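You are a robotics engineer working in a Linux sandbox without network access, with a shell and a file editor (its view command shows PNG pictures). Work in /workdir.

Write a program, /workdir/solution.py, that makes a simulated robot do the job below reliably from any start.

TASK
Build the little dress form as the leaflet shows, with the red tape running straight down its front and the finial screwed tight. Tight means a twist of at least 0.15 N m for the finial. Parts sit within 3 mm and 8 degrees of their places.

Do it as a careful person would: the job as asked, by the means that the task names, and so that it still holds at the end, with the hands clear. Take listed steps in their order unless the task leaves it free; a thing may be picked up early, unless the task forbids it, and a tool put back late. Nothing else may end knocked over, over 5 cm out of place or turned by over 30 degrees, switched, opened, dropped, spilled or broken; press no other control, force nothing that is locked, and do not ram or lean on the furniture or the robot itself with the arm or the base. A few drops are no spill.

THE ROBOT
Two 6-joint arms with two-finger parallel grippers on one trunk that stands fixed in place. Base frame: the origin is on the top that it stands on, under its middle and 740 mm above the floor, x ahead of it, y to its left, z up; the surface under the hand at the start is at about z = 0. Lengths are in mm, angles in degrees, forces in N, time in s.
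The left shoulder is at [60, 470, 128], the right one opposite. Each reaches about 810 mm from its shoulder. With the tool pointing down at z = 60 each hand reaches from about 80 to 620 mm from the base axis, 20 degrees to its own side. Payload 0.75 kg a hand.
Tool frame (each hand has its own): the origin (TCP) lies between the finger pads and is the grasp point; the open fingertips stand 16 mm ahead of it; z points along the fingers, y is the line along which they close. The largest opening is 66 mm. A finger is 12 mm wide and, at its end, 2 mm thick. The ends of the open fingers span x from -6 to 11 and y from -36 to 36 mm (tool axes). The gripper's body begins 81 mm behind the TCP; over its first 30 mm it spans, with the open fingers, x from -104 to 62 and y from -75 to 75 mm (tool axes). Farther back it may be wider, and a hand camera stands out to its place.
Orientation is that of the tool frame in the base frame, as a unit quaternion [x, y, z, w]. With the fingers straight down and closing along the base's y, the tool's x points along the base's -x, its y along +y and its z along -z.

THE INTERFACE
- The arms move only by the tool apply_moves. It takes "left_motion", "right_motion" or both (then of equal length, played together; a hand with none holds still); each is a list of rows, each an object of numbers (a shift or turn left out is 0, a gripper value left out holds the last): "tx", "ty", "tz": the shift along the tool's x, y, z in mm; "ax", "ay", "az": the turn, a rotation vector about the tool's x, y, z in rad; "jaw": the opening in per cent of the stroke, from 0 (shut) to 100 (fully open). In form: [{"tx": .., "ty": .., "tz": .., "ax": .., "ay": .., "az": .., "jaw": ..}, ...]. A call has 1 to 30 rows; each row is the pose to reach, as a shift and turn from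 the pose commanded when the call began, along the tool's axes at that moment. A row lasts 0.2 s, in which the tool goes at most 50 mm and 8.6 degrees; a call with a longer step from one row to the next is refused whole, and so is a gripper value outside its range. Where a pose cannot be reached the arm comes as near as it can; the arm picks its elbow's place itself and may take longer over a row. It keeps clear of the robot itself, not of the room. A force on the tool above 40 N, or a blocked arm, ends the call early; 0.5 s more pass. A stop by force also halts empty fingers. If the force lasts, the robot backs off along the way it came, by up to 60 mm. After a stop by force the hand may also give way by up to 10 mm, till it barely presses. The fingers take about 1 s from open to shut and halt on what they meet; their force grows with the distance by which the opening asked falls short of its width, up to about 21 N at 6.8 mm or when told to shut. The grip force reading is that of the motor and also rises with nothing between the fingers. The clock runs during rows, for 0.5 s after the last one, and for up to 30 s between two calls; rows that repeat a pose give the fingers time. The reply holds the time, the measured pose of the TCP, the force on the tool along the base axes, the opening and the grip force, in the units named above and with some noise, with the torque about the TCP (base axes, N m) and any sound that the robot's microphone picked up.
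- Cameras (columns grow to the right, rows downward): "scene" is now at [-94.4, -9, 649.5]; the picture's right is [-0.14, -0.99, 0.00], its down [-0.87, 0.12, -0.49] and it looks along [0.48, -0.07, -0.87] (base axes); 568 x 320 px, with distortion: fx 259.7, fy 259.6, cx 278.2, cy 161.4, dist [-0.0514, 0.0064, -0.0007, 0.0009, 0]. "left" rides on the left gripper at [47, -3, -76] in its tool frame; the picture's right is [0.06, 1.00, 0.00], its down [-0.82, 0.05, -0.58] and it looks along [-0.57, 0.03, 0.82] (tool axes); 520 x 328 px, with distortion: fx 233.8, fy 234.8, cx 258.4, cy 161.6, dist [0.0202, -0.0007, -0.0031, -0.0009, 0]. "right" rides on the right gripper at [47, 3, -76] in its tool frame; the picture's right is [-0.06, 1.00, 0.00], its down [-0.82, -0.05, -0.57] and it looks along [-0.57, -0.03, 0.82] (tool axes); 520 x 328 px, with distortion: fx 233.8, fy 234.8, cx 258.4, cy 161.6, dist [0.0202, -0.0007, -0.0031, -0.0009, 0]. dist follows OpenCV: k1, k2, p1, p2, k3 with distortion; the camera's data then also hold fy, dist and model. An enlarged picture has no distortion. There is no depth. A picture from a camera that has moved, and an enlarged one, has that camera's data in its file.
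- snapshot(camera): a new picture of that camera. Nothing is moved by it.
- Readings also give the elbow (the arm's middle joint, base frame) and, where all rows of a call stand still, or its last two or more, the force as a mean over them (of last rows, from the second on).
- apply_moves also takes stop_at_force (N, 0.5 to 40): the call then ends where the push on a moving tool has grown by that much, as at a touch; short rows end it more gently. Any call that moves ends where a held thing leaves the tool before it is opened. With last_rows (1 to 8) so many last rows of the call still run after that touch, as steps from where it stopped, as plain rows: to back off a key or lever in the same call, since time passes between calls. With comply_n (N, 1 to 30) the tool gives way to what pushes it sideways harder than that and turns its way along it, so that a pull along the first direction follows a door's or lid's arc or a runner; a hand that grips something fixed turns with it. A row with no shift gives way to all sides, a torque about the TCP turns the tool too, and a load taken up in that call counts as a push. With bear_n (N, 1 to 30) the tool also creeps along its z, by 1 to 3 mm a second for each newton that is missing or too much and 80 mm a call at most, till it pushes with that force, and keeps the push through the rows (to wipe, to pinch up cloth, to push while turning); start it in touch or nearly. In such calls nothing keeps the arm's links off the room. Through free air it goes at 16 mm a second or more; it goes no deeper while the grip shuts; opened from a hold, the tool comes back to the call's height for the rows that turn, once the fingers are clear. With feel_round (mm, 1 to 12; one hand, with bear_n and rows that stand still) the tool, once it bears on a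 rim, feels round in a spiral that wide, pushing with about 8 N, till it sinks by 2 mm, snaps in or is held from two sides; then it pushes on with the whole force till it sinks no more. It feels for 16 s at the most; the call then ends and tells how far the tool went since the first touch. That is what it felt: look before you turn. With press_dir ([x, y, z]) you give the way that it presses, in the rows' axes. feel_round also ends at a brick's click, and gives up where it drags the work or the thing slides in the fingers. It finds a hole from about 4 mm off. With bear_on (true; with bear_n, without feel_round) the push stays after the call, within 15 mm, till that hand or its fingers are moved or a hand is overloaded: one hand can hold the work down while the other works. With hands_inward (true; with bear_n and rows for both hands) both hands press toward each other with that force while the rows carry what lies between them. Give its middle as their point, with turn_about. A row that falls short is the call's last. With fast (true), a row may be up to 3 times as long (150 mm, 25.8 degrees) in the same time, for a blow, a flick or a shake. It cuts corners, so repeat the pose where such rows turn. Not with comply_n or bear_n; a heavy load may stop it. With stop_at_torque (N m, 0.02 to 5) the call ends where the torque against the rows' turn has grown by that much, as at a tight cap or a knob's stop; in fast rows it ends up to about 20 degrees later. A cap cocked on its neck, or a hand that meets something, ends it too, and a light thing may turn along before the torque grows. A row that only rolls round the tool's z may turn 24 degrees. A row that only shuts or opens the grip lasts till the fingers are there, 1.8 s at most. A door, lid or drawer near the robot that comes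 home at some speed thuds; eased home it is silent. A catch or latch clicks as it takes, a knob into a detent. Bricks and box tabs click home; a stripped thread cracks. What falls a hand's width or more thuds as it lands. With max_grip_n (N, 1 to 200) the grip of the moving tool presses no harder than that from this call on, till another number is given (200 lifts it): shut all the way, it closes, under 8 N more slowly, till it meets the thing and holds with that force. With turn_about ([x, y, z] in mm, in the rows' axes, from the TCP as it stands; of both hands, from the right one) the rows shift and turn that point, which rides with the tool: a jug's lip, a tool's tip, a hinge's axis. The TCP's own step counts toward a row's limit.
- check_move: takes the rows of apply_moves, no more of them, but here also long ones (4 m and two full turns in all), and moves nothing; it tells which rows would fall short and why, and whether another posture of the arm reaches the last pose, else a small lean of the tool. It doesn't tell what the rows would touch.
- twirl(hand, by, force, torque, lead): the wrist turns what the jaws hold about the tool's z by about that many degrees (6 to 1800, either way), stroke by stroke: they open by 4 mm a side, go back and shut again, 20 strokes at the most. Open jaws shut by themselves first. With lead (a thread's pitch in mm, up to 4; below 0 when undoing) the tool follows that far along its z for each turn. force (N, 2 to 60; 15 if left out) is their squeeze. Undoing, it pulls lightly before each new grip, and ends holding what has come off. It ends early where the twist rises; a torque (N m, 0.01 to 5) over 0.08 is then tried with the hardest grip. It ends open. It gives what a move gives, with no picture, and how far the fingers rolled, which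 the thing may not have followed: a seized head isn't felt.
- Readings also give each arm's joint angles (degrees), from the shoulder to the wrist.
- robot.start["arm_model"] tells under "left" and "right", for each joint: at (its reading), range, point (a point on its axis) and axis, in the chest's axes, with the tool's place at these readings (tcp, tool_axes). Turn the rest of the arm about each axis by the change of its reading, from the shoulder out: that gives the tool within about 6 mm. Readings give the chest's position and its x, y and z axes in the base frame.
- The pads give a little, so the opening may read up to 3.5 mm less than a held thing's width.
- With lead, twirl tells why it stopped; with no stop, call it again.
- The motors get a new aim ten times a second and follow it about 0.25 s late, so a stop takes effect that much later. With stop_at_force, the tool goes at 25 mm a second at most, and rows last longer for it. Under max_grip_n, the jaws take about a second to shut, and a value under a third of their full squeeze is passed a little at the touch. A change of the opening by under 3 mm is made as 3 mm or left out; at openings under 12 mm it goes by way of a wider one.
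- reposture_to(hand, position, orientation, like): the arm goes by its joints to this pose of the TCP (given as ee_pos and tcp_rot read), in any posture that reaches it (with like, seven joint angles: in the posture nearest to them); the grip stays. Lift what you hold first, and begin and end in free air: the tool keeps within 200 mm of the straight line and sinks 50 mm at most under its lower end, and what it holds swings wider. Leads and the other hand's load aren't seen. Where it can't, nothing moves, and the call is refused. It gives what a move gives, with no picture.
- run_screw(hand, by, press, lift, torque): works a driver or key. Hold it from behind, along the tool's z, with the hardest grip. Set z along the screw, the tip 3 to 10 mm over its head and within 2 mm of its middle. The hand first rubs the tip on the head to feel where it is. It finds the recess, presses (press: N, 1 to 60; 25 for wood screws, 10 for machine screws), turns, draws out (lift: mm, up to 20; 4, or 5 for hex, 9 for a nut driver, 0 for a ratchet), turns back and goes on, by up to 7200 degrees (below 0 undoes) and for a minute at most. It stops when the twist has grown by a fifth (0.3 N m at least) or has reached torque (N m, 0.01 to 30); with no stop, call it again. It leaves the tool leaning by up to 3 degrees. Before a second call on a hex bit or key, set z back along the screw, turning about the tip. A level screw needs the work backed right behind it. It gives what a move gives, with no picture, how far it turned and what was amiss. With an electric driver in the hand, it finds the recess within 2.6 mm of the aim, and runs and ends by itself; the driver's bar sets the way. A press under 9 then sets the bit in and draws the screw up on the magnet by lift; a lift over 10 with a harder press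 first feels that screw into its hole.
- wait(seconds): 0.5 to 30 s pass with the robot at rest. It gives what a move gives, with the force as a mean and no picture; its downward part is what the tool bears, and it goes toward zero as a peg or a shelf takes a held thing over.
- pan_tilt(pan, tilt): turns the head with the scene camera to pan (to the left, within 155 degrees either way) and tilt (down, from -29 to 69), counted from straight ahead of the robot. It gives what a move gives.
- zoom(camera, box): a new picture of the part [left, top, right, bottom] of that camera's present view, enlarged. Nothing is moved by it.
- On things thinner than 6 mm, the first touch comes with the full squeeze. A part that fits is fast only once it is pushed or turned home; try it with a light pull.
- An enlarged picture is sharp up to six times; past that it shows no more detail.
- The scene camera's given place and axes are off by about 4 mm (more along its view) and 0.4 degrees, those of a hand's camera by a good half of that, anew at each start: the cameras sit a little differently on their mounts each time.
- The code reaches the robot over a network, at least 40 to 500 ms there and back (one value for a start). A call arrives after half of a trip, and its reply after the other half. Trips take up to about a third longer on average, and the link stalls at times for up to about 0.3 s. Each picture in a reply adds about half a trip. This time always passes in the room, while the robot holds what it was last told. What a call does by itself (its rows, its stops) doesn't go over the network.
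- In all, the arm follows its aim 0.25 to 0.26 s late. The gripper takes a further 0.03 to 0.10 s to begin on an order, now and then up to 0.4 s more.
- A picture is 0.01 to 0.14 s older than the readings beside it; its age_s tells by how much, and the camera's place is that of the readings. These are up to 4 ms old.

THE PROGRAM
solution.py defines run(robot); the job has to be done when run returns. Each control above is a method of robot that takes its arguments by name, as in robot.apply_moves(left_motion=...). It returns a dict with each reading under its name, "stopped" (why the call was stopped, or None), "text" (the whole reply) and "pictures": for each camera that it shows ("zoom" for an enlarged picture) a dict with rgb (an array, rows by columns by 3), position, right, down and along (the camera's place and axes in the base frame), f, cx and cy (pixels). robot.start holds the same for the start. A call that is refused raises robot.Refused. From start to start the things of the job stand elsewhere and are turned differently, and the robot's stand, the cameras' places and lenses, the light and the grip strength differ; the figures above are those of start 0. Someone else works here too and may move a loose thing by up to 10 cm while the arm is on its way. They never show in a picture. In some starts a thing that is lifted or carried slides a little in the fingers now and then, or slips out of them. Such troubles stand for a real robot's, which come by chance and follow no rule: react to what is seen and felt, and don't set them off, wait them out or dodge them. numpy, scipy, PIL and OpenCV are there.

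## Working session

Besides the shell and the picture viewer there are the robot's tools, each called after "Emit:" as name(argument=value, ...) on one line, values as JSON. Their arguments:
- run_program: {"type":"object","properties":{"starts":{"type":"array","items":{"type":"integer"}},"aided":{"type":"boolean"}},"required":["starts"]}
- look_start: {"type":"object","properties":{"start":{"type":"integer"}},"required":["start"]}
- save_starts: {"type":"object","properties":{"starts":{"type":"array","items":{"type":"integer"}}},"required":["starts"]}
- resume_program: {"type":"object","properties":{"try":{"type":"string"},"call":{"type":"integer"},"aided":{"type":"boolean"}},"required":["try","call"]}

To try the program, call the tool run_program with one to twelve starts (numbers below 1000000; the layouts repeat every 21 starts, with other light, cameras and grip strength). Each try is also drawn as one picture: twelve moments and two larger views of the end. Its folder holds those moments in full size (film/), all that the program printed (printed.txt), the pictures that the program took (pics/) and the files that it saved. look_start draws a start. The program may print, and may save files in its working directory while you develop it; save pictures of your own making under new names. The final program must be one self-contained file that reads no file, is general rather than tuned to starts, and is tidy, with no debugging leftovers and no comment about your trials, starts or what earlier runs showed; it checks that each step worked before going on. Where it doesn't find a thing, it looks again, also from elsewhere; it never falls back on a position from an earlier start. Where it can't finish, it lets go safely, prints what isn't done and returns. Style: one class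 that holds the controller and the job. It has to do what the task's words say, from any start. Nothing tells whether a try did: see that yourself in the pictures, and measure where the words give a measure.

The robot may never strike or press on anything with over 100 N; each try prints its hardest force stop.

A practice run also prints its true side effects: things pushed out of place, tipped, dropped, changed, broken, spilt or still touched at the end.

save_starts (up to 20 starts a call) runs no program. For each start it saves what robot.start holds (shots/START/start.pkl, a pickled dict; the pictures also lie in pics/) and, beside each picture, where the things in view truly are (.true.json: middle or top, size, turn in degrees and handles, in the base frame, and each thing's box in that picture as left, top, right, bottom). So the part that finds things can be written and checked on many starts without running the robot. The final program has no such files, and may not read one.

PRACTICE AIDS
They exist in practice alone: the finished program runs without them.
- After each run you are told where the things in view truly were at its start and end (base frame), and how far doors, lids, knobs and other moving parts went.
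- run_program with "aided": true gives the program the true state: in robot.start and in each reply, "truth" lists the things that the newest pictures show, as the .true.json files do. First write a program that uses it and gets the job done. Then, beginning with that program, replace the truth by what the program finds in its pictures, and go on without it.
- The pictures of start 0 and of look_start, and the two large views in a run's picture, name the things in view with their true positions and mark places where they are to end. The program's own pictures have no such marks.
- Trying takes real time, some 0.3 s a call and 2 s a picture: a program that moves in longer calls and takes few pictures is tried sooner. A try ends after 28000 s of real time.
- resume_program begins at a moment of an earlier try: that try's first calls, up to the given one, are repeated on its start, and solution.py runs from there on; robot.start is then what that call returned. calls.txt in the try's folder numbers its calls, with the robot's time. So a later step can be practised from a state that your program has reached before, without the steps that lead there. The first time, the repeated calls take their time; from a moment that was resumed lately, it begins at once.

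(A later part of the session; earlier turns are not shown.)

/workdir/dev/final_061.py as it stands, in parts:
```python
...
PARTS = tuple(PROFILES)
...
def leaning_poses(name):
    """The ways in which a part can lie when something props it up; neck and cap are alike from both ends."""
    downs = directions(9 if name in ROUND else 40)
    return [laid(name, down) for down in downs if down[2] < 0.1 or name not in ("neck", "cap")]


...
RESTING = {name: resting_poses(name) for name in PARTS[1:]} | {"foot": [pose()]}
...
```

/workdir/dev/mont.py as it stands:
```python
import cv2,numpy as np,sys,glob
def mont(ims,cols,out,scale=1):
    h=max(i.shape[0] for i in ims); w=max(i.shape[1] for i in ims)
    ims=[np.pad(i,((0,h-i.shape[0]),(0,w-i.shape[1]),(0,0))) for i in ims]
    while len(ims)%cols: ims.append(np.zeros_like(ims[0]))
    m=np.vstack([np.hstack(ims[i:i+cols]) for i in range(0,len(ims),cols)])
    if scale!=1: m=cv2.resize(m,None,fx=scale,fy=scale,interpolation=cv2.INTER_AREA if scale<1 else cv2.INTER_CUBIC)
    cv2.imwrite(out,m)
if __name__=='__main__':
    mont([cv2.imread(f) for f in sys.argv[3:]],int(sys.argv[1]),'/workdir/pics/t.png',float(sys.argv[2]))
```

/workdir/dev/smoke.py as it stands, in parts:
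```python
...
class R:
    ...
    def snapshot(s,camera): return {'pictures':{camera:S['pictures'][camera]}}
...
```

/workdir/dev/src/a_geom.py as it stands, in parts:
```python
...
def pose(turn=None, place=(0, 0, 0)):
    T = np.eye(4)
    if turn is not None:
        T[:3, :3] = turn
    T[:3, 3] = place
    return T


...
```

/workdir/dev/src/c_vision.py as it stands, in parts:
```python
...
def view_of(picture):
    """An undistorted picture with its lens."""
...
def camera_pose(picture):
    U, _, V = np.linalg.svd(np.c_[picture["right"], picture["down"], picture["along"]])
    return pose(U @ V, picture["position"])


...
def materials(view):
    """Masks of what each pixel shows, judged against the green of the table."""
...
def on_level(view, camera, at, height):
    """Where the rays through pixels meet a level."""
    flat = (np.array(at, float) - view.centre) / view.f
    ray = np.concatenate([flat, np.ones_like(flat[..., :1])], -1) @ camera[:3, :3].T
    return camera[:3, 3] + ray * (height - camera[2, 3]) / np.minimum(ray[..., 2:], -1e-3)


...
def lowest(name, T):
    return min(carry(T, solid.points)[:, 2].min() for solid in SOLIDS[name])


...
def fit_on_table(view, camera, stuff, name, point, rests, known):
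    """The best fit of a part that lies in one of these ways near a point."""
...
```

```bash
cd /workdir; sed -n 1,389p dev/src/c_vision.py
```

```text
def loft(profile, power):
    """Surface points and normals of a solid whose level sections are superellipses."""
    profile = np.array(profile, float)
    rings, cuts = profile[:, :4], profile[:, 4]
    sides = np.diff(rings, axis=0)
    lengths = np.concatenate([[99], np.hypot(sides[:, 0], sides[:, 1]), [99]])
    ways = np.vstack([[0, 1, 1, 0], sides / lengths[1:-1, None], [0, -1, -1, 0]])
    rows, slopes, creases = [], [], []
    for k, ring in enumerate(rings):
        cut = min(cuts[k], lengths[k] / 2, lengths[k + 1] / 2)
        before, after = ways[k], ways[k + 1]
        if k:
            rows += list(np.linspace(rows[-1], ring - cut * before, int(lengths[k] / 2.5) + 2)[1:-1])
            slopes += [before] * (len(rows) - len(slopes))
        if before[:2] @ after[:2] < np.cos(24 * DEG) and cuts[k] < 3:
            creases.append(len(rows) + 2)
        for t in np.linspace(0, 1, 5):
            rows.append(ring - cut * (1 - t) ** 2 * before + cut * t ** 2 * after)
            slopes.append((1 - t) * before + t * after)
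    rows, slopes = np.array(rows), np.array(slopes)
    angle = np.linspace(0, 2 * np.pi, 96 if rings[:, 1].max() > 12 else 48, endpoint=False)
    radius = (abs(np.cos(angle)) ** power + abs(np.sin(angle)) ** power) ** (-1 / power)
    u, v = radius * np.cos(angle), radius * np.sin(angle)
    du, dv = -np.sign(v) * abs(v) ** (power - 1), np.sign(u) * abs(u) ** (power - 1)

    def sweep(table):
        z, a, b, c = table.T[:, :, None]
        return np.stack([a * u, c + b * v, z + 0 * u], -1).reshape(-1, 3)

    points = sweep(rows)
    round_way = np.stack([rows[:, 1:2] * du, rows[:, 2:3] * dv, 0 * rows[:, :1] * u], -1).reshape(-1, 3)
    normals = np.cross(round_way, sweep(slopes))
    index = np.arange(len(points)).reshape(len(rows), -1)
    pairs = np.vstack([np.c_[index[:-1].ravel(), index[1:].ravel()],
                       np.c_[index[1:-1].ravel(), np.roll(index[1:-1], 1, 1).ravel()]])
    return Record(rows=rows, power=power, points=points, round_way=round_way, pairs=pairs,
                  normals=normals / norm(normals, axis=1, keepdims=True),
                  creases=index[creases].ravel(), low=points.min(0), high=points.max(0))


SOLIDS = {name: [loft(*profile) for profile in PROFILES[name]] for name in PARTS}
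FINGER = loft(*FINGER_PROFILE)
BODY_HEIGHT = {name: PROFILES[name][0][0][-1][0] for name in PARTS}


def inside(solid, points, margin):
    """Which points lie deeper in the solid than the margin."""
    z = points[..., 2]
    a, b, c = (np.interp(z, solid.rows[:, 0], solid.rows[:, i]) for i in (1, 2, 3))
    u = abs(points[..., 0]) / np.maximum(a - margin, 0.01)
    v = abs(points[..., 1] - c) / np.maximum(b - margin, 0.01)
    level = (z > solid.low[2] + 0.6 * margin) & (z < solid.high[2] - 0.6 * margin)
    return level & (u ** solid.power + v ** solid.power < 1)


def hidden_by(solid, T, points):
    """Which points, in the camera's frame, the solid at pose T hides."""
    local, eye = carry(inv(T), points), inv(T)[:3, 3]
    ray = (eye - local) / norm(eye - local, axis=1, keepdims=True) + 1e-9
    walls = np.stack([(solid.low - local) / ray, (solid.high - local) / ray])
    near, far = np.maximum(walls.min(0).max(1), 0.8), walls.max(0).min(1)
    hit = far > near
    if hit.any():
        depth = near[hit, None] + (far - near)[hit, None] * np.linspace(0, 1, 24) ** 1.5
        hit[hit] = inside(solid, local[hit, None] + depth[..., None] * ray[hit, None], 0.4).any(1)
    return hit


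# ------------------------------------------------------------------ pictures
def view_of(picture):
    """An undistorted picture with its lens."""
    rgb, f, centre = picture["rgb"], picture["f"], np.array([picture["cx"], picture["cy"]])
    if picture.get("dist") is not None:
        lens = np.array([[f, 0, centre[0]], [0, picture.get("fy", f), centre[1]], [0, 0, 1]])
        plain = np.array([[f, 0, centre[0]], [0, f, centre[1]], [0, 0, 1]])
        maps = cv2.initUndistortRectifyMap(lens, np.array(picture["dist"], float), None, plain,
                                           rgb.shape[1::-1], cv2.CV_32FC1)
        rgb = cv2.remap(rgb, *maps, cv2.INTER_CUBIC, borderMode=cv2.BORDER_REPLICATE)
    return Record(rgb=rgb, image=cv2.GaussianBlur(rgb.astype(np.float32), (0, 0), 0.8), f=f,
                  centre=centre, size=np.array(rgb.shape[1::-1]), edge_maps={},
                  solids=[], balls=np.zeros((0, 4)))


def camera_pose(picture):
    U, _, V = np.linalg.svd(np.c_[picture["right"], picture["down"], picture["along"]])
    return pose(U @ V, picture["position"])


def pixels(view, points):
    return view.centre + view.f * points[..., :2] / np.maximum(points[..., 2:], 1)


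def sample(image, places):
    places = places.astype(np.float32)
    return cv2.remap(image, places[..., 0], places[..., 1], cv2.INTER_LINEAR,
                     borderMode=cv2.BORDER_REPLICATE)


def tones(colours):
    """Brightness and two hues, on scales where equal steps make equally clear edges."""
    r, g, b = np.moveaxis(np.log(colours + 12), -1, 0)
    return np.stack([(r + g + b) / 3, 4 * (r - g), 2 * (b - g)], -1)


def visible(view, name, T, points):
    """Which points of a part at pose T the camera sees, away from where it meets other parts."""
    points = carry(T, points)
    at = pixels(view, points)
    seen = (points[:, 2] > 20) & (at > 4).all(1) & (at < view.size - 5).all(1)
    for solid in SOLIDS[name]:
        seen[seen] = ~hidden_by(solid, T, points[seen])
    for owner, solid, place in view.solids:
        if owner != name and seen.any():
            seen[seen] = ~(hidden_by(solid, place, points[seen])
                           | inside(solid, carry(inv(place), points[seen]), -2.0))
    ray = points / norm(points, axis=1, keepdims=True)
    along = np.clip(ray @ view.balls[:, :3].T, 0, norm(points, axis=1, keepdims=True))
    miss = norm(along[..., None] * ray[:, None] - view.balls[:, :3], axis=2)
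    return seen & (miss > view.balls[:, 3]).all(1)


def blending(view, name, points):
    """Which points of a part, in the camera's frame, are seen against another part of its shade."""
    behind = points * (1 + 120 / norm(points, axis=1, keepdims=True))
    return np.any([hidden_by(solid, place, behind) for owner, solid, place in view.solids
                   if owner not in (None, name) and (owner in DARK) == (name in DARK)], axis=0)


def outline(view, name, T, gap=4):
    """The visible silhouette and creases of a part at pose T in the camera's frame."""
    eye = inv(T)[:3, 3]
    rims, creases = [], []
    for solid in SOLIDS[name]:
        facing = ((eye - solid.points) * solid.normals).sum(1)
        i, j = solid.pairs[facing[solid.pairs].prod(1) < 0].T
        share = (facing[i] / (facing[i] - facing[j]))[:, None]
        both = np.c_[solid.points, solid.normals]
        rims.append(np.c_[both[i] * (1 - share) + both[j] * share, np.ones(len(i))])
        k = solid.creases[facing[solid.creases] > 0]
        across = np.cross(solid.round_way[k], eye - solid.points[k])
        creases.append(np.c_[solid.points[k], across, np.zeros(len(k))])
    edges = np.vstack(rims + creases)
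    edges = edges[visible(view, name, T, edges[:, :3])]
    at = pixels(view, carry(T, edges[:, :3]))
    rim = edges[:, 6] > 0
    apart = rim | (norm(at[:, None] - at[rim], axis=2).min(1, initial=99) > 3)
    keep = np.flatnonzero(apart)[np.unique((at[apart] // gap) @ [1, 4096], return_index=True)[1]]
    points, normals, at = edges[keep, :3], edges[keep, 3:6], at[keep]
    across = (normals @ T[:3, :3].T)[:, :2]
    length = norm(across, axis=1, keepdims=True) + 1e-9
    scale = view.f / carry(T, points)[:, 2]
    slope = normals * scale[:, None] / length
    return Record(points=points, at=at, across=across / length, rim=rim[keep], scale=scale,
                  jacobian=np.c_[slope, np.cross(points, slope)])


def find_edges(view, edges, reach):
    """For each outline point, the offset and strength of the best edge across it."""
    steps = np.arange(-np.ceil(reach) - 2, np.ceil(reach) + 3)
    line = edges.at[:, None] + steps[:, None] * edges.across[:, None]
    along = (edges.across[:, ::-1] * [1, -1])[:, None]
    colours = sum(sample(view.image, line + k * along) for k in (-1.5, 0, 1.5)) / 3
    shades = tones(colours)
    strength = norm(shades[:, 3:-1] - shades[:, 1:-3], axis=2)
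    rise = norm(colours[:, 2:] - colours[:, :-2], axis=2)
    peak = (rise[:, 1:-1] >= rise[:, :-2]) & (rise[:, 1:-1] >= rise[:, 2:])
    score = peak * np.sqrt(np.minimum(strength, 0.6)) * np.exp(-0.75 * (steps[2:-2] / reach) ** 2)
    row, best = np.arange(len(score)), score.argmax(1)
    a, b, c = (rise[row, best + k] for k in range(3))
    offset = steps[2:-2][best] + np.clip(0.5 * (a - c) / np.minimum(a - 2 * b + c, -1e-3), -0.5, 0.5)
    return offset, strength[row, best] * peak[row, best]


def edge_map(view, blur):
    """Edge strength in eight directions."""
    if blur not in view.edge_maps:
        shades = tones(cv2.GaussianBlur(view.image, (0, 0), blur))
        gx, gy = (cv2.Sobel(shades, -1, *order) * blur / 3 for order in ((1, 0), (0, 1)))
        steep = [norm(gx * np.cos(a) + gy * np.sin(a), axis=2) for a in np.arange(8) * np.pi / 8]
        view.edge_maps[blur] = np.clip(np.array(steep) - np.roll(steep, 4, axis=0), 0, 0.3)
    return view.edge_maps[blur]


def search(view, edges, T, doubt):
    """The pose within the doubt about T that lays the outline best on the picture's edges."""
    random = np.random.default_rng(0)
    root = np.linalg.cholesky(doubt + 1e-12 * np.eye(6))
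    some = slice(None, None, max(1, len(edges.points) // 70))
    points = edges.points[some]
    way = np.round(np.arctan2(*edges.across[some].T[::-1]) * 8 / np.pi).astype(int) % 8
    best = np.zeros((1, 6))
    for count, width, blur, keep in ((2500, 1.4, 3.5, 25), (60, 0.3, 2, 6), (100, 0.12, 1.2, 1)):
        draws = np.repeat(best, count, axis=0)
        draws[1:] += width * random.standard_normal(draws[1:].shape)
        steps = draws @ root.T
        moved = points + steps[:, None, :3] + np.cross(steps[:, None, 3:], points)
        at = np.clip(np.round(pixels(view, carry(T, moved))).astype(int), 0, view.size - 1)
        score = edge_map(view, blur)[way, at[..., 1], at[..., 0]].mean(1)
        best = draws[np.argsort(-score * np.exp(-0.006 * (draws ** 2).sum(1)))[:keep]]
    return T @ nudge(root @ best[0])


def fit_part(view, name, expected, doubt):
    """Fits a part's outline. Gives its pose, that pose's covariance and the share of edges found."""
    T, edges = expected, outline(view, name, expected)
    if len(edges.points) < 20:
        return None
    if ((edges.jacobian @ doubt) * edges.jacobian).sum(1).mean() > 2.0 ** 2:
        T = search(view, edges, T, doubt)
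    prior = np.zeros((7, 7))
    prior[:6, :6] = inv(doubt + spread(0.3, 0.3, 0.3, 0.3))
    prior[6, 6] = 0.15 ** -2
    for reach in (5, 3.5, 2.5, 2.5):
        edges = outline(view, name, T)
        if len(edges.points) < 20:
            return None
        offset, strength = find_edges(view, edges, reach)
        # The seventh unknown is a swelling of the silhouette; neighbouring points err together.
        J = np.c_[edges.jacobian, edges.scale * edges.rim]
        noise = np.square(np.where(edges.rim, 0.15, 0.4) * edges.scale) + 0.25 ** 2
        trust = np.clip((strength - 0.04) / 0.12, 0, 1) * min(0.3, 25 / len(J)) / noise
        step, drawn = np.zeros(7), np.append(between(expected, T), 0)
        for share in (1, 0.7, 0.5, 0.4):
            weight = trust / (1 + ((offset - J @ step) / (reach * share)) ** 2) ** 2
            information = J.T @ (weight[:, None] * J)
            step = np.linalg.solve(information + prior, J.T @ (weight * offset) - prior @ drawn)
        T = T @ nudge(step[:6])
    found = (abs(offset - J @ step) < np.maximum(1.0, 0.4 * edges.scale)) & (strength > 0.06)
    # The pictures' own verdict, with the pull of the expected pose taken out again.
    loose = prior.copy()
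    loose[:6, :6] = inv(spread(20, 20, 20, 20))
    covariance = inv(information + loose)
    free = covariance @ (J.T @ (weight * offset) - information @ step)
    clear = edges.rim & ~blending(view, name, carry(T, edges.points))
    return Record(pose=T, measured=T @ nudge(free[:6]), covariance=covariance[:6, :6], edges=edges,
                  share=np.average(found, weights=np.where(clear, 1, 0.3)), count=int(found.sum()))


# ------------------------------------------------------------------ finding things by their colour
def materials(view):
    """Masks of what each pixel shows, judged against the green of the table."""
    r, g, b = np.moveaxis(np.log(view.image + 4), -1, 0)
    shades = np.stack([g, r - g, b - g], -1)
    greenness = shades[..., 1] + 0.5 * shades[..., 2]
    lit = (view.image[..., 1] > 50) & (shades[..., 1] < np.percentile(shades[..., 1], 40))
    table = lit & (greenness <= np.percentile(greenness[lit], 60)) if lit.any() else ~lit
    light, red, blue = np.moveaxis(shades - np.median(shades[table], axis=0), -1, 0)
    warm = (red > 0.115) & (red - 1.2 * blue > 0.14)
    other = ~warm & ((red > 0.115) | (red + blue > 0.14))
    return Record(light=light, red=red, warm=warm, iron=other & (light < -0.35), table=~warm & ~other)


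def silhouette(view, solids, T, shrink=1):
    mask = np.zeros(view.size[::-1] // shrink, np.uint8)
    for solid in solids:
        rings = solid.points.reshape(len(solid.rows), -1, 3)[:, ::3]
        rings = np.concatenate([rings[:-1:3], rings[-1:]])
        at = np.clip(((pixels(view, carry(T, rings)) + 0.5) / shrink - 0.5) * 8, -3e4, 3e4).astype(np.int32)
        for k in range(len(at) - 1):
            cv2.fillConvexPoly(mask, cv2.convexHull(at[k:k + 2].reshape(-1, 2)), 1, shift=3)
    return mask


def grown(mask, by):
    by = 2 * int(round(by)) + 1
    return cv2.dilate(mask.astype(np.uint8), cv2.getStructuringElement(cv2.MORPH_ELLIPSE, (by, by))) > 0


def on_level(view, camera, at, height):
    """Where the rays through pixels meet a level."""
    flat = (np.array(at, float) - view.centre) / view.f
    ray = np.concatenate([flat, np.ones_like(flat[..., :1])], -1) @ camera[:3, :3].T
    return camera[:3, 3] + ray * (height - camera[2, 3]) / np.minimum(ray[..., 2:], -1e-3)


def middle_of(name):
    return np.array([0, 0, BODY_HEIGHT[name] / 2])


def lowest(name, T):
    return min(carry(T, solid.points)[:, 2].min() for solid in SOLIDS[name])


def directions(count):
    """Unit vectors spread evenly over the sphere."""
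    k = np.arange(count) + 0.5
    z = 2 * k / count - 1
    return np.c_[np.sqrt(1 - z * z) * np.cos(2.39996 * k), np.sqrt(1 - z * z) * np.sin(2.39996 * k), z]


def laid(name, down):
    """A part on the table with this direction of it downward and its middle over the origin."""
    T = turn(1, np.pi - np.arccos(down[2])) @ turn(2, -np.arctan2(down[1], down[0])) @ shift(*-middle_of(name))
    return shift(z=-lowest(name, T)) @ T


def resting_poses(name):
    """The ways in which a part can lie on the table by itself, upright first."""
    level, a, b, _ = SOLIDS[name][0].rows.T
    balance = (0, 0, np.average(level, weights=a * b * np.gradient(level)))
    points = np.vstack([solid.points[::2] for solid in SOLIDS[name]]) - balance
    downs = directions(1500)
    heights = (downs @ points.T).max(1)
    found = [np.array([0, 0, -1.0])]
    for i in np.argsort(heights):
        if heights[i] <= heights[downs @ downs[i] > np.cos(12 * DEG)].min():
            alike = [np.arccos(np.clip(down @ downs[i], -1, 1)) for down in found]
            if name in ROUND:
                alike = [abs(np.arccos(down[2]) - np.arccos(downs[i, 2])) for down in found]
            if min(alike) > 25 * DEG and (downs[i, 2] < 0.99 or name in TENONED[1:]):
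                found.append(downs[i])
    return [laid(name, down) for down in found]


def leaning_poses(name):
    """The ways in which a part can lie when something props it up; neck and cap are alike from both ends."""
    downs = directions(9 if name in ROUND else 40)
    return [laid(name, down) for down in downs if down[2] < 0.1 or name not in ("neck", "cap")]


def perched_poses(name):
    """The ways in which a part can lie on the tenon or rod, seen from its seat: level or tipped."""
    tips = [pose()] + [turn(2, way) @ shift(aside, 0, -2) @ turn(1, tilt * DEG) @ turn(2, -way)
                       for way in np.arange(8) * 45 * DEG for aside, tilt in ((0, 15), (18, 25), (5, 50))]
    return [shift(z=ENTRY[name]) @ tip @ turn(2, angle * DEG)
            for tip in tips for angle in range(0, 1 if name in ROUND else 180, 30)]


RESTING = {name: resting_poses(name) for name in PARTS[1:]} | {"foot": [pose()]}


def match_part(view, camera, stuff, name, poses, known):
    """The poses, each shifted to where its silhouette covers the part's colour best, as (score, pose), best first."""
    shrink, size = 3, tuple(view.size // 3)
    own = (stuff.warm | stuff.iron if name == "foot" else stuff.warm) & ~known
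    own, hidden = (cv2.resize(mask[:size[1] * 3, :size[0] * 3].astype(np.float32), size,
                              interpolation=cv2.INTER_AREA) for mask in (own, known))
    scale = view.f / norm(poses[0][:3, 3] - camera[:3, 3]) / shrink
    slack = int(14 * scale) + 1
    covered, own = (np.pad(mask, slack) for mask in (own + 0.6 * hidden, own))
    found = []
    for T in poses:
        middle = carry(T, middle_of(name))
        at = pixels(view, carry(inv(camera), middle))
        inner = silhouette(view, SOLIDS[name], inv(camera) @ T, shrink)
        band = grown(inner, 6 * scale) & (inner == 0)
        overlap = cv2.matchTemplate(covered, inner.astype(np.float32), cv2.TM_CCORR)
        overlap /= inner.sum() + 1 + cv2.matchTemplate(own, band.astype(np.float32), cv2.TM_CCORR)
        _, score, _, best = cv2.minMaxLoc(overlap)
        moved = on_level(view, camera, [at, at + shrink * (np.array(best) - slack)], middle[2])
        found.append((score, shift(*moved[1] - moved[0]) @ T))
    return sorted(found, key=lambda entry: -entry[0])


def right_side_up(view, stuff, T, light):
    """Whether the hem plate, whose outline is alike from both sides, shows its pale tenon where pose T would."""
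    toward = inv(T)[2, 3] / norm(T[:3, 3])
    at = pixels(view, carry(T, np.array([[0, 0, (BODY_HEIGHT["hem"] + 8) * (toward > 0)]])))
    return abs(toward) < 0.4 or (sample(stuff.light, at[None]).item() > light + 0.3) == (toward > 0)


def likeness(view, stuff, name, fit, known):
    """How well a fitted part agrees with the picture in edges, area and shade: 0 to 1."""
    whole = silhouette(view, SOLIDS[name], fit.pose) > 0
    own = stuff.warm | stuff.iron if name == "foot" else stuff.warm
    inner, band = whole & ~known, grown(whole, 6 * fit.edges.scale.mean()) & ~whole & ~known
    if inner.sum() <= 0.12 * whole.sum():
        return 0.0
    overlap = (own & inner).sum() / (inner.sum() + (own & band).sum())
    around = grown(inner, 20 * fit.edges.scale.mean()) & stuff.table
    light, ground = np.median(stuff.light[inner]), np.median(stuff.light[around]) if around.any() else 0
    shade = light < ground - 0.2 if name in DARK else light > ground - 0.35
    shade &= name != "hem" or right_side_up(view, stuff, fit.pose, light)
    return overlap * fit.share * (1 if shade else 0.5)


def best_fit(view, camera, stuff, name, starts, known):
    """Fits a part from each pose with its doubt, and gives the likeliest outcome; upright ones are preferred."""
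    best = Record(score=0.0, name=name, pose=None, view=view)
    for T, doubt in starts:
        fit = fit_part(view, name, inv(camera) @ T, doubt)
        score = likeness(view, stuff, name, fit, known) - 0.03 * (T[2, 2] < 0.99) if fit else 0
        if score > best.score:
            best.score, best.pose = score, camera @ fit.pose
    return best
```

```bash
cd /workdir; cat > solution.py <<'E'
def run(robot):
    r = robot.snapshot(camera="scene")
    print([t for t in (r["truth"]["things"] if isinstance(r["truth"], dict) else r["truth"]) if "neck" in t["name"]])
E
cp dev/final_061.py /tmp/s61.py; cd /tmp; python - <<'E'
import s61 as S, numpy as np
for n in S.PARTS[1:]:
    print(n,[round(float(np.degrees(np.arccos(np.clip(T[2,2],-1,1)))),1) for T in S.RESTING[n]])
print([round(float(np.degrees(np.arccos(T[2,2]))),1) for T in S.leaning_poses('cap')])
E
cd /workdir; python - <<'E'
import cv2,numpy as np
ims=[]
for n in ('434_zoom','484_zoom'):
    i=cv2.imread(f'runs/061_start420/pics/{n}.png'); h,w=i.shape[:2]
    ims.append(cv2.resize(i[h//2-55:h//2+55,w//2-55:w//2+55],(440,440),interpolation=cv2.INTER_CUBIC))
i=cv2.imread('runs/061_start420/pics/439_left.png'); ims.append(cv2.resize(i[50:160,205:315],(440,440),interpolation=cv2.INTER_CUBIC))
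cv2.imwrite('pics/t.png',np.hstack(ims))
E
grep -n "def track" -A22 dev/src/e_core.py; grep -n "def measure" -A32 dev/src/e_core.py; grep -n "^LOOSE\|^SEATED" dev/src/*.py
```

```text
column [0.0, 91.6, 91.6, 91.5, 91.7, 91.3, 91.4, 91.8, 91.3]
hem [0.0, 177.9, 154.6, 89.7, 91.0]
hip [0.0, 92.3, 95.2, 148.5, 146.1, 177.9]
waist [0.0, 93.6, 89.7, 141.7, 143.8, 177.9, 154.2, 153.6, 95.0, 95.3]
bust [0.0, 84.1, 74.3, 146.1, 148.5, 177.9, 80.1, 78.7]
shoulder [0.0, 107.7, 109.1, 131.1]
neck [0.0, 90.0]
cap [0.0, 90.0]
finial [0.0, 90.0, 131.7, 55.2]
[27.3, 48.2, 63.6, 77.2, 90.0]
215:    def track(self, view, name, doubt):
216-        """Measures a part that may have shifted by about the doubt."""
217-        found = self.measure(view, name)
218-        if found is False:
219-            self.loosen(SLOTS[name], doubt)
220-            found = self.measure(view, name)
221-        return found
222-
223-    def middle(self, name):
224-        return carry(self.place(name), middle_of(name))
225-
226-    def box(self, camera, point, width):
227-        """The part of a camera's picture that shows so many mm round a point, or None."""
228-        lens = self.lenses[camera]
229-        local = carry(inv(self.camera(camera)), np.array(point, float))
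230-        flat = local[:2] / max(local[2], 1)
231-        k1, k2 = lens.get("dist", (0, 0))[:2]
232-        at = [lens["cx"], lens["cy"]] + lens["f"] * flat * (1 + k1 * flat @ flat + k2 * (flat @ flat) ** 2)
233-        size = np.array(lens["rgb"].shape[1::-1])
234-        half = size / size[1] * np.clip(lens["f"] * width / 2 / max(local[2], 1), size[1] / 12, size[1] / 2)
235-        if local[2] < 1 or (abs(at - size / 2) > size / 2 - half[1] / 2).any():
236-            return None
237-        at = np.clip(at, half, size - half)
181:    def measure(self, view, name):
182-        """Fits a part in a view and learns from it: True if found, False if not, None if too little shows."""
183-        def relative(x):
184-            return inv(self.camera(view.camera, x)) @ self.place(name, x)
185-
186-        expected, names = relative(self.x), (view.camera, name)
187-        at = pixels(view, expected[:3, 3])
188-        if expected[2, 3] < 30 or (abs(at - view.size / 2) > view.size).any():
189-            return None
190-        self.furnish(view)
191-        J = self.slopes(lambda x: between(expected, relative(x)), self.x, names)[1]
192-        fit = fit_part(view, name, expected, J @ self.P @ J.T)
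193-        if fit is None or (fit.count < 15 and len(fit.edges.points) < 30):
194-            return None
195-        found = fit.share > 0.55 and self.learn(lambda x: between(fit.measured, relative(x)), names,
196-                                                fit.covariance + spread(0.08, 0.08, 0.1, 0.1), 30) < 30
197-        if found and name in TAPED and self.tape.get(name) != "seen":
198-            self.read_tape(view, name)
199-        return bool(found)
200-
201-    def read_tape(self, view, name):
202-        """Notes where a section's tape is, seen or inferred from a plain side, and turns the belief to match."""
203-        sides = tape_sides(view, materials(view), name, inv(self.camera(view.camera)) @ self.place(name))
204-        red = [share is not None and share > 0.6 for share in sides]
205-        plain = [share is not None and share < 0.1 and name not in self.tape for share in sides]
206-        if (red[0] or plain[1]) != (red[1] or plain[0]):
207-            self.tape[name] = "seen" if any(red) else "inferred"
208-            if red[1] or plain[0]:
209-                offset = 2 * np.mean(SOLIDS[name][0].rows[:, 3])
210-                self.rebase(name, lambda x: self.grip_pose(name, x) @ shift(y=offset) @ turn(2, np.pi), (name,))
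211-                self.loosen(SLOTS[name], spread(1.5, 0.1, 0.1, 1.5))
212-                self.unstack(name)
213-                self.measure(view, name)
dev/src/e_core.py:11:LOOSE, SEATED = spread(3, 3, 5, 5), spread(0.45, 0.1, 0.1, 1.8)
```

View /workdir/pics/t.png

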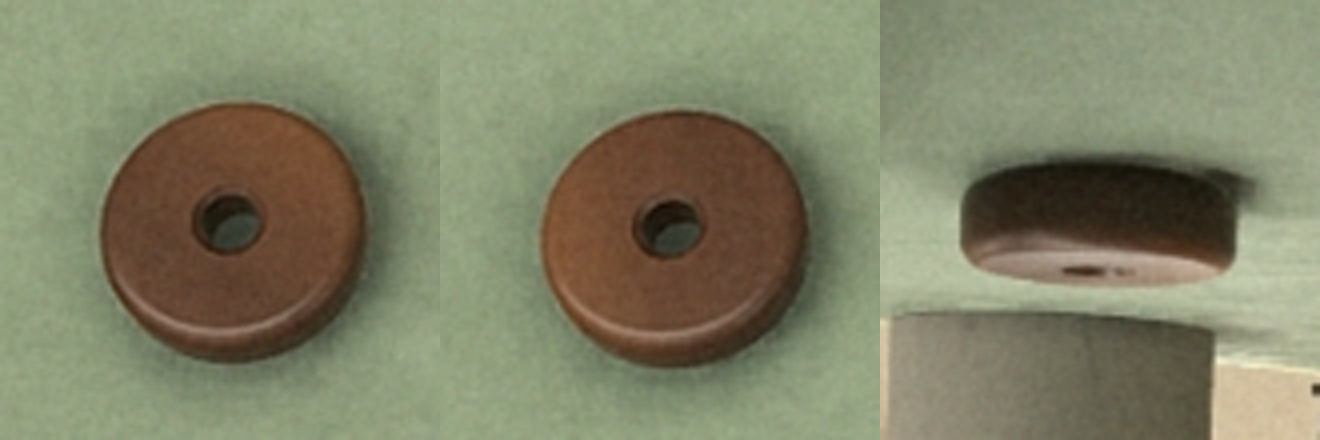

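Emit:
resume_program(try="061_start420", call=440, aided=true)

```text
start 420: the program ran to its end; ended at 620 s after 1 calls; force stops 0; side effects: none; picture: runs/064_start420/film.png
truly, at the start (base frame, mm): turned column middle [98.0, 118.0, 32.0], turned 6.0 degrees; hem plate middle [25.0, -260.0, 14.0], turned 99.0 degrees; hip section middle [240.0, 124.0, 30.0], turned 7.0 degrees; waist section middle [247.0, -175.0, 26.0], turned 16.0 degrees; bust section middle [216.0, 306.0, 25.0], turned -85.0 degrees; shoulder section middle [116.0, -304.0, 33.0], turned -76.0 degrees; neck piece middle [21.0, -84.0, 9.0], turned -30.0 degrees; neck cap middle [41.0, 171.0, 5.0], turned 60.0 degrees; finial middle [103.0, 314.0, 15.0], turned 65.0 degrees; leaflet middle [483.0, 284.0, 133.0], turned -93.0 degrees
truly, at the end (base frame, mm): turned column middle [180.0, 0.0, 54.0], turned 89.0 degrees; hem plate middle [180.0, 0.0, 88.0], turned 89.0 degrees; hip section middle [182.0, 0.0, 120.0], turned -91.0 degrees; waist section middle [181.0, 0.0, 164.0], turned -91.0 degrees; bust section middle [178.0, 0.0, 202.0], turned -91.0 degrees; shoulder section middle [180.0, 0.0, 249.0], turned -91.0 degrees; neck piece middle [181.0, 0.0, 256.0], turned -30.0 degrees; neck cap middle [164.0, 145.0, 5.0], turned -161.0 degrees; finial middle [103.0, 314.0, 15.0], turned 65.0 degrees; leaflet middle [483.0, 284.0, 133.0], turned -93.0 degrees
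[{'name': 'neck piece', 'centre': [181.0, 0.0, 256.0], 'size': [26.0, 26.0, 18.0], 'yaw': -30.0, 'tilt': 0, 'foot_top_z': [247.0, 265.0]}, {'name': 'neck cap', 'centre': [164.0, 145.0, 5.0], 'size': [32.0, 32.0, 9.0], 'yaw': -161.0, 'tilt': 0, 'foot_top_z': [0.0, 9.0]}]
```

```bash
cd /tmp; cat > rep.py <<'E'
import s61 as S, numpy as np, json, cv2, sys
def load(p):
    d=json.load(open(p+'.json')); d['rgb']=cv2.imread(p+'.png')[...,::-1].copy(); return d
for n,pt in (('434_zoom',(129,132,5)),('484_zoom',(164,145,5))):
    d=load('/workdir/runs/061_start420/pics/'+n)
    v=S.view_of(d); cam=S.camera_pose(d); st=S.materials(v); known=np.zeros(v.size[::-1],bool)
    point=S.on_level(v,cam,v.size/2,5)
    for label,ways in (('up',S.RESTING['cap'][:1]),('edge',S.RESTING['cap'][1:]),('lean',S.leaning_poses('cap'))):
        b=S.fit_on_table(v,cam,st,'cap',point,ways,known)
        print(n,label,round(b.score,3), None if b.pose is None else (np.degrees(np.arccos(b.pose[2,2])).round(1), b.pose[:3,3].round(1), round(S.lowest('cap',b.pose),1)))
    cv2.imwrite(f'/tmp/m_{n}.png',np.hstack([v.rgb[...,::-1],np.dstack([st.iron*255,st.table*100,st.warm*255]).astype(np.uint8)]))
E
python rep.py; cd /workdir; python dev/mont.py 1 1 /tmp/m_434_zoom.png /tmp/m_484_zoom.png; sed -n 1,180p dev/src/e_core.py
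```

```text
434_zoom up 0.826 (np.float64(0.0), array([131.9, 133.5,  -0.2]), np.float64(-0.2))
434_zoom edge 0.845 (np.float64(130.9), array([127. , 129.6,  13.8]), np.float64(-3.5))
434_zoom lean 0.841 (np.float64(14.6), array([131.2, 133.6,   4. ]), np.float64(0.5))
484_zoom up 0.857 (np.float64(0.0), array([166.9, 147.5,  -0.8]), np.float64(-0.8))
484_zoom edge 0.83 (np.float64(125.1), array([158.4, 142.1,  19.2]), np.float64(1.6))
484_zoom lean 0.842 (np.float64(7.6), array([164.8, 147. ,   4.2]), np.float64(2.4))
# ------------------------------------------------------------------ the job
# The filter's state. An arm: joint offsets, pedestal pose, camera mount, passing error of the
# tool. The scene camera: mount, passing error. A part: its step from a stored pose.
SLOTS = {"left": np.arange(24), "right": np.arange(24, 48), "scene": np.arange(48, 60)}
SLOTS.update({name: np.arange(6) + 60 + 6 * k for k, name in enumerate(PARTS)})
PASSING = {"left": spread(0.7, 0.7, 0.2, 0.2), "right": spread(0.7, 0.7, 0.2, 0.2),
           "scene": spread(0.3, 0.3, 0.06, 0.06)}
STIRRED = np.array([0.04, 0.12, 0.15, 0.12, 0.12, 0.12]) * DEG
ROW_KEYS = ("tx", "ty", "tz", "ax", "ay", "az")
SIGHT = 18 * DEG
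LOOSE, SEATED = spread(3, 3, 5, 5), spread(0.45, 0.1, 0.1, 1.8)


def other_hand(hand):
    return HANDS[hand == "left"]


class Setback(Exception):
    """A step did not work out."""


class DressFormBuilder:
    def __init__(self, robot):
        self.robot = robot
        start = robot.start
        chest = pose(np.array(start["chest axes"]).T, start["chest position"])
        self.arms = {}
        self.x = np.zeros(60 + 6 * len(PARTS))
        self.P = np.zeros((len(self.x), len(self.x)))
        for hand in HANDS:
            shoulder = carry(chest, np.array(start["arm_model"][hand]["point"][1]))
            self.arms[hand] = Record(shoulder=shoulder, q=None, parked=None, load=None, width=0.0,
                                     calibrated=False, used=[])
            offsets = np.diag(np.square(np.array([1.2, 0.7, 0.7, 3.5, 3.5, 3.5]) * DEG))
            for k, block in enumerate((offsets, spread(7, 5, 0.5, 0.5), spread(1.8, 1.8, 0.3, 0.3),
                                       PASSING[hand])):
                self.loosen(SLOTS[hand][6 * k:6 * k + 6], block)
        self.loosen(SLOTS["scene"][:6], spread(3.5, 6, 0.35, 0.35))
        self.loosen(SLOTS["scene"][6:], PASSING["scene"])
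        self.read(start)
        for hand, arm in self.arms.items():
            arm.mount = inv(forward(arm.shoulder, arm.q)) @ camera_pose(start["pictures"][hand])
            arm.command = arm.q - droop(arm.q)
        self.head = camera_pose(start["pictures"]["scene"])
        self.lenses = start["pictures"]
        self.stored = {}
        self.stack = []
        self.tape = {}
        self.front = None
        self.failed_grips = []
        self.last_seen = np.zeros(3)
        self.taken_upright = True
        self.snug = self.straight = False
        self.torques = []
        self.furniture = stand_prisms([arm.shoulder for arm in self.arms.values()])
        self.random = np.random.default_rng(0)

    # -------------------------------------------------------------- what is believed
    def read(self, reply):
        self.reply = reply
        for hand, arm in self.arms.items():
            T = pose(quaternion_matrix(reply[hand + "_tcp_rot"]), reply[hand + "_ee_pos"])
            q = backward(arm.shoulder, T)
            if arm.q is not None and abs(q - arm.q).max() > 0.1 * DEG:
                self.forget_passing(hand, np.exp(-norm(q - arm.q) / (60 * DEG)))
            arm.q, arm.opening = q, reply[hand + "_opening"]
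        return reply

    def loosen(self, slots, covariance):
        self.P[np.ix_(slots, slots)] += covariance

    def forget_passing(self, name, kept):
        slots = SLOTS[name][-6:]
        self.x[slots] *= kept
        self.P[slots] *= kept
        self.P[:, slots] *= kept
        self.loosen(slots, (1 - kept ** 2) * PASSING[name])

    def pedestal(self, hand, x):
        return shift(*self.arms[hand].shoulder) @ nudge(x[SLOTS[hand][6:12]])

    def tool(self, hand, x=None, q=None):
        """The true pose of a tool, at its present joint readings or at others."""
        x = self.x if x is None else x
        q = (self.arms[hand].q if q is None else q) + x[SLOTS[hand][:6]]
        return self.pedestal(hand, x) @ forward(np.zeros(3), q) @ nudge(x[SLOTS[hand][18:]])

    def posture(self, hand, T):
        """The joint readings at which a tool truly has pose T."""
        errors = self.x[SLOTS[hand]]
        bare = inv(self.pedestal(hand, self.x)) @ T @ inv(nudge(errors[18:]))
        return backward(np.zeros(3), bare) - errors[:6]

    def camera(self, name, x=None):
        x = self.x if x is None else x
        if name == "scene":
            return self.head @ nudge(x[SLOTS[name][:6]] + x[SLOTS[name][6:]])
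        return self.tool(name, x) @ self.arms[name].mount @ nudge(x[SLOTS[name][12:18]])

    def holder(self, name):
        return next((hand for hand in HANDS if self.arms[hand].load == name), None)

    def grip_pose(self, name, x=None):
        """A part's pose in the tool that holds it, else in the base frame."""
        return self.stored[name] @ nudge((self.x if x is None else x)[SLOTS[name]])

    def place(self, name, x=None):
        T, hand = self.grip_pose(name, x), self.holder(name)
        return T if hand is None else self.tool(hand, x) @ T

    def slopes(self, function, x, names):
        """A function of the state and its derivatives by the errors of the named things."""
        names = set(names) | {self.holder(name) for name in names} - {None}
        value = function(x)
        J = np.zeros((len(value), len(x)))
        for i in np.concatenate([SLOTS[name] for name in names]):
            size = 0.1 if self.P[i, i] > 0.02 else 1e-3
            moved = x.copy()
            moved[i] += size
            J[:, i] = (function(moved) - value) / size
        return value, J

    def learn(self, misfit, names, noise, limit=np.inf):
        """Takes in a measurement whose misfit should be nil, unless it is too surprising."""
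        x = self.x
        for _ in range(4):
            value, J = self.slopes(misfit, x, names)
            news = -value - J @ (self.x - x)
            weight = inv(J @ self.P @ J.T + noise)
            gain = self.P @ J.T @ weight
            x, last = self.x + gain @ news, x
            if abs(x - last)[SLOTS[names[0]][3:6]].max() < 0.3 * DEG:
                break
        surprise = news @ weight @ news
        if surprise < limit:
            rest = np.eye(len(x)) - gain @ J
            self.P = rest @ self.P @ rest.T + gain @ noise @ gain.T + np.diag((0.02 * (x - self.x)) ** 2)
            self.x = x
        return surprise

    def assume(self, name, T, doubt):
        """Starts afresh with a part at pose T."""
        slots = SLOTS[name]
        self.stored[name] = T
        self.x[slots] = self.P[slots] = self.P[:, slots] = 0
        self.loosen(slots, doubt)

    def rebase(self, name, function, names):
        """Gives a part the pose that a function of the state yields, with its doubt carried over."""
        T = function(self.x)
        F = np.eye(len(self.x))
        F[SLOTS[name]] = self.slopes(lambda x: between(T, function(x)), self.x, names)[1]
        self.stored[name], self.x[SLOTS[name]], self.P = T, 0, F @ self.P @ F.T

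    # -------------------------------------------------------------- looking
    def finger_poses(self, hand):
        half = self.arms[hand].opening / 2
        return [self.tool(hand) @ shift(3, 0, 0) @ turn(2, side) @ shift(0, half, 0) for side in (0, np.pi)]

    def take(self, camera, box=None):
        if box is None:
            picture = self.robot.snapshot(camera=camera)["pictures"][camera]
        else:
            picture = self.robot.zoom(camera=camera, box=[int(round(b)) for b in box])["pictures"]["zoom"]
        if camera == "scene":
            self.head = camera_pose(picture)
            self.forget_passing("scene", 0.5)
        view = view_of(picture)
        view.camera = camera
        return view

    def furnish(self, view):
        """Enters in a view what may hide things from its camera."""
        into = inv(self.camera(view.camera))
        view.solids = [(name, solid, into @ self.place(name)) for name in self.stored for solid in SOLIDS[name]]
        view.solids += [(None, FINGER, into @ T) for hand in HANDS for T in self.finger_poses(hand)]
        balls = np.vstack([self.balls(hand, self.arms[hand].q)[:BODY_BALLS]
                           for hand in HANDS if hand != view.camera])
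        view.balls = np.c_[carry(into, balls[:, :3]), 0.9 * balls[:, 3]]
```

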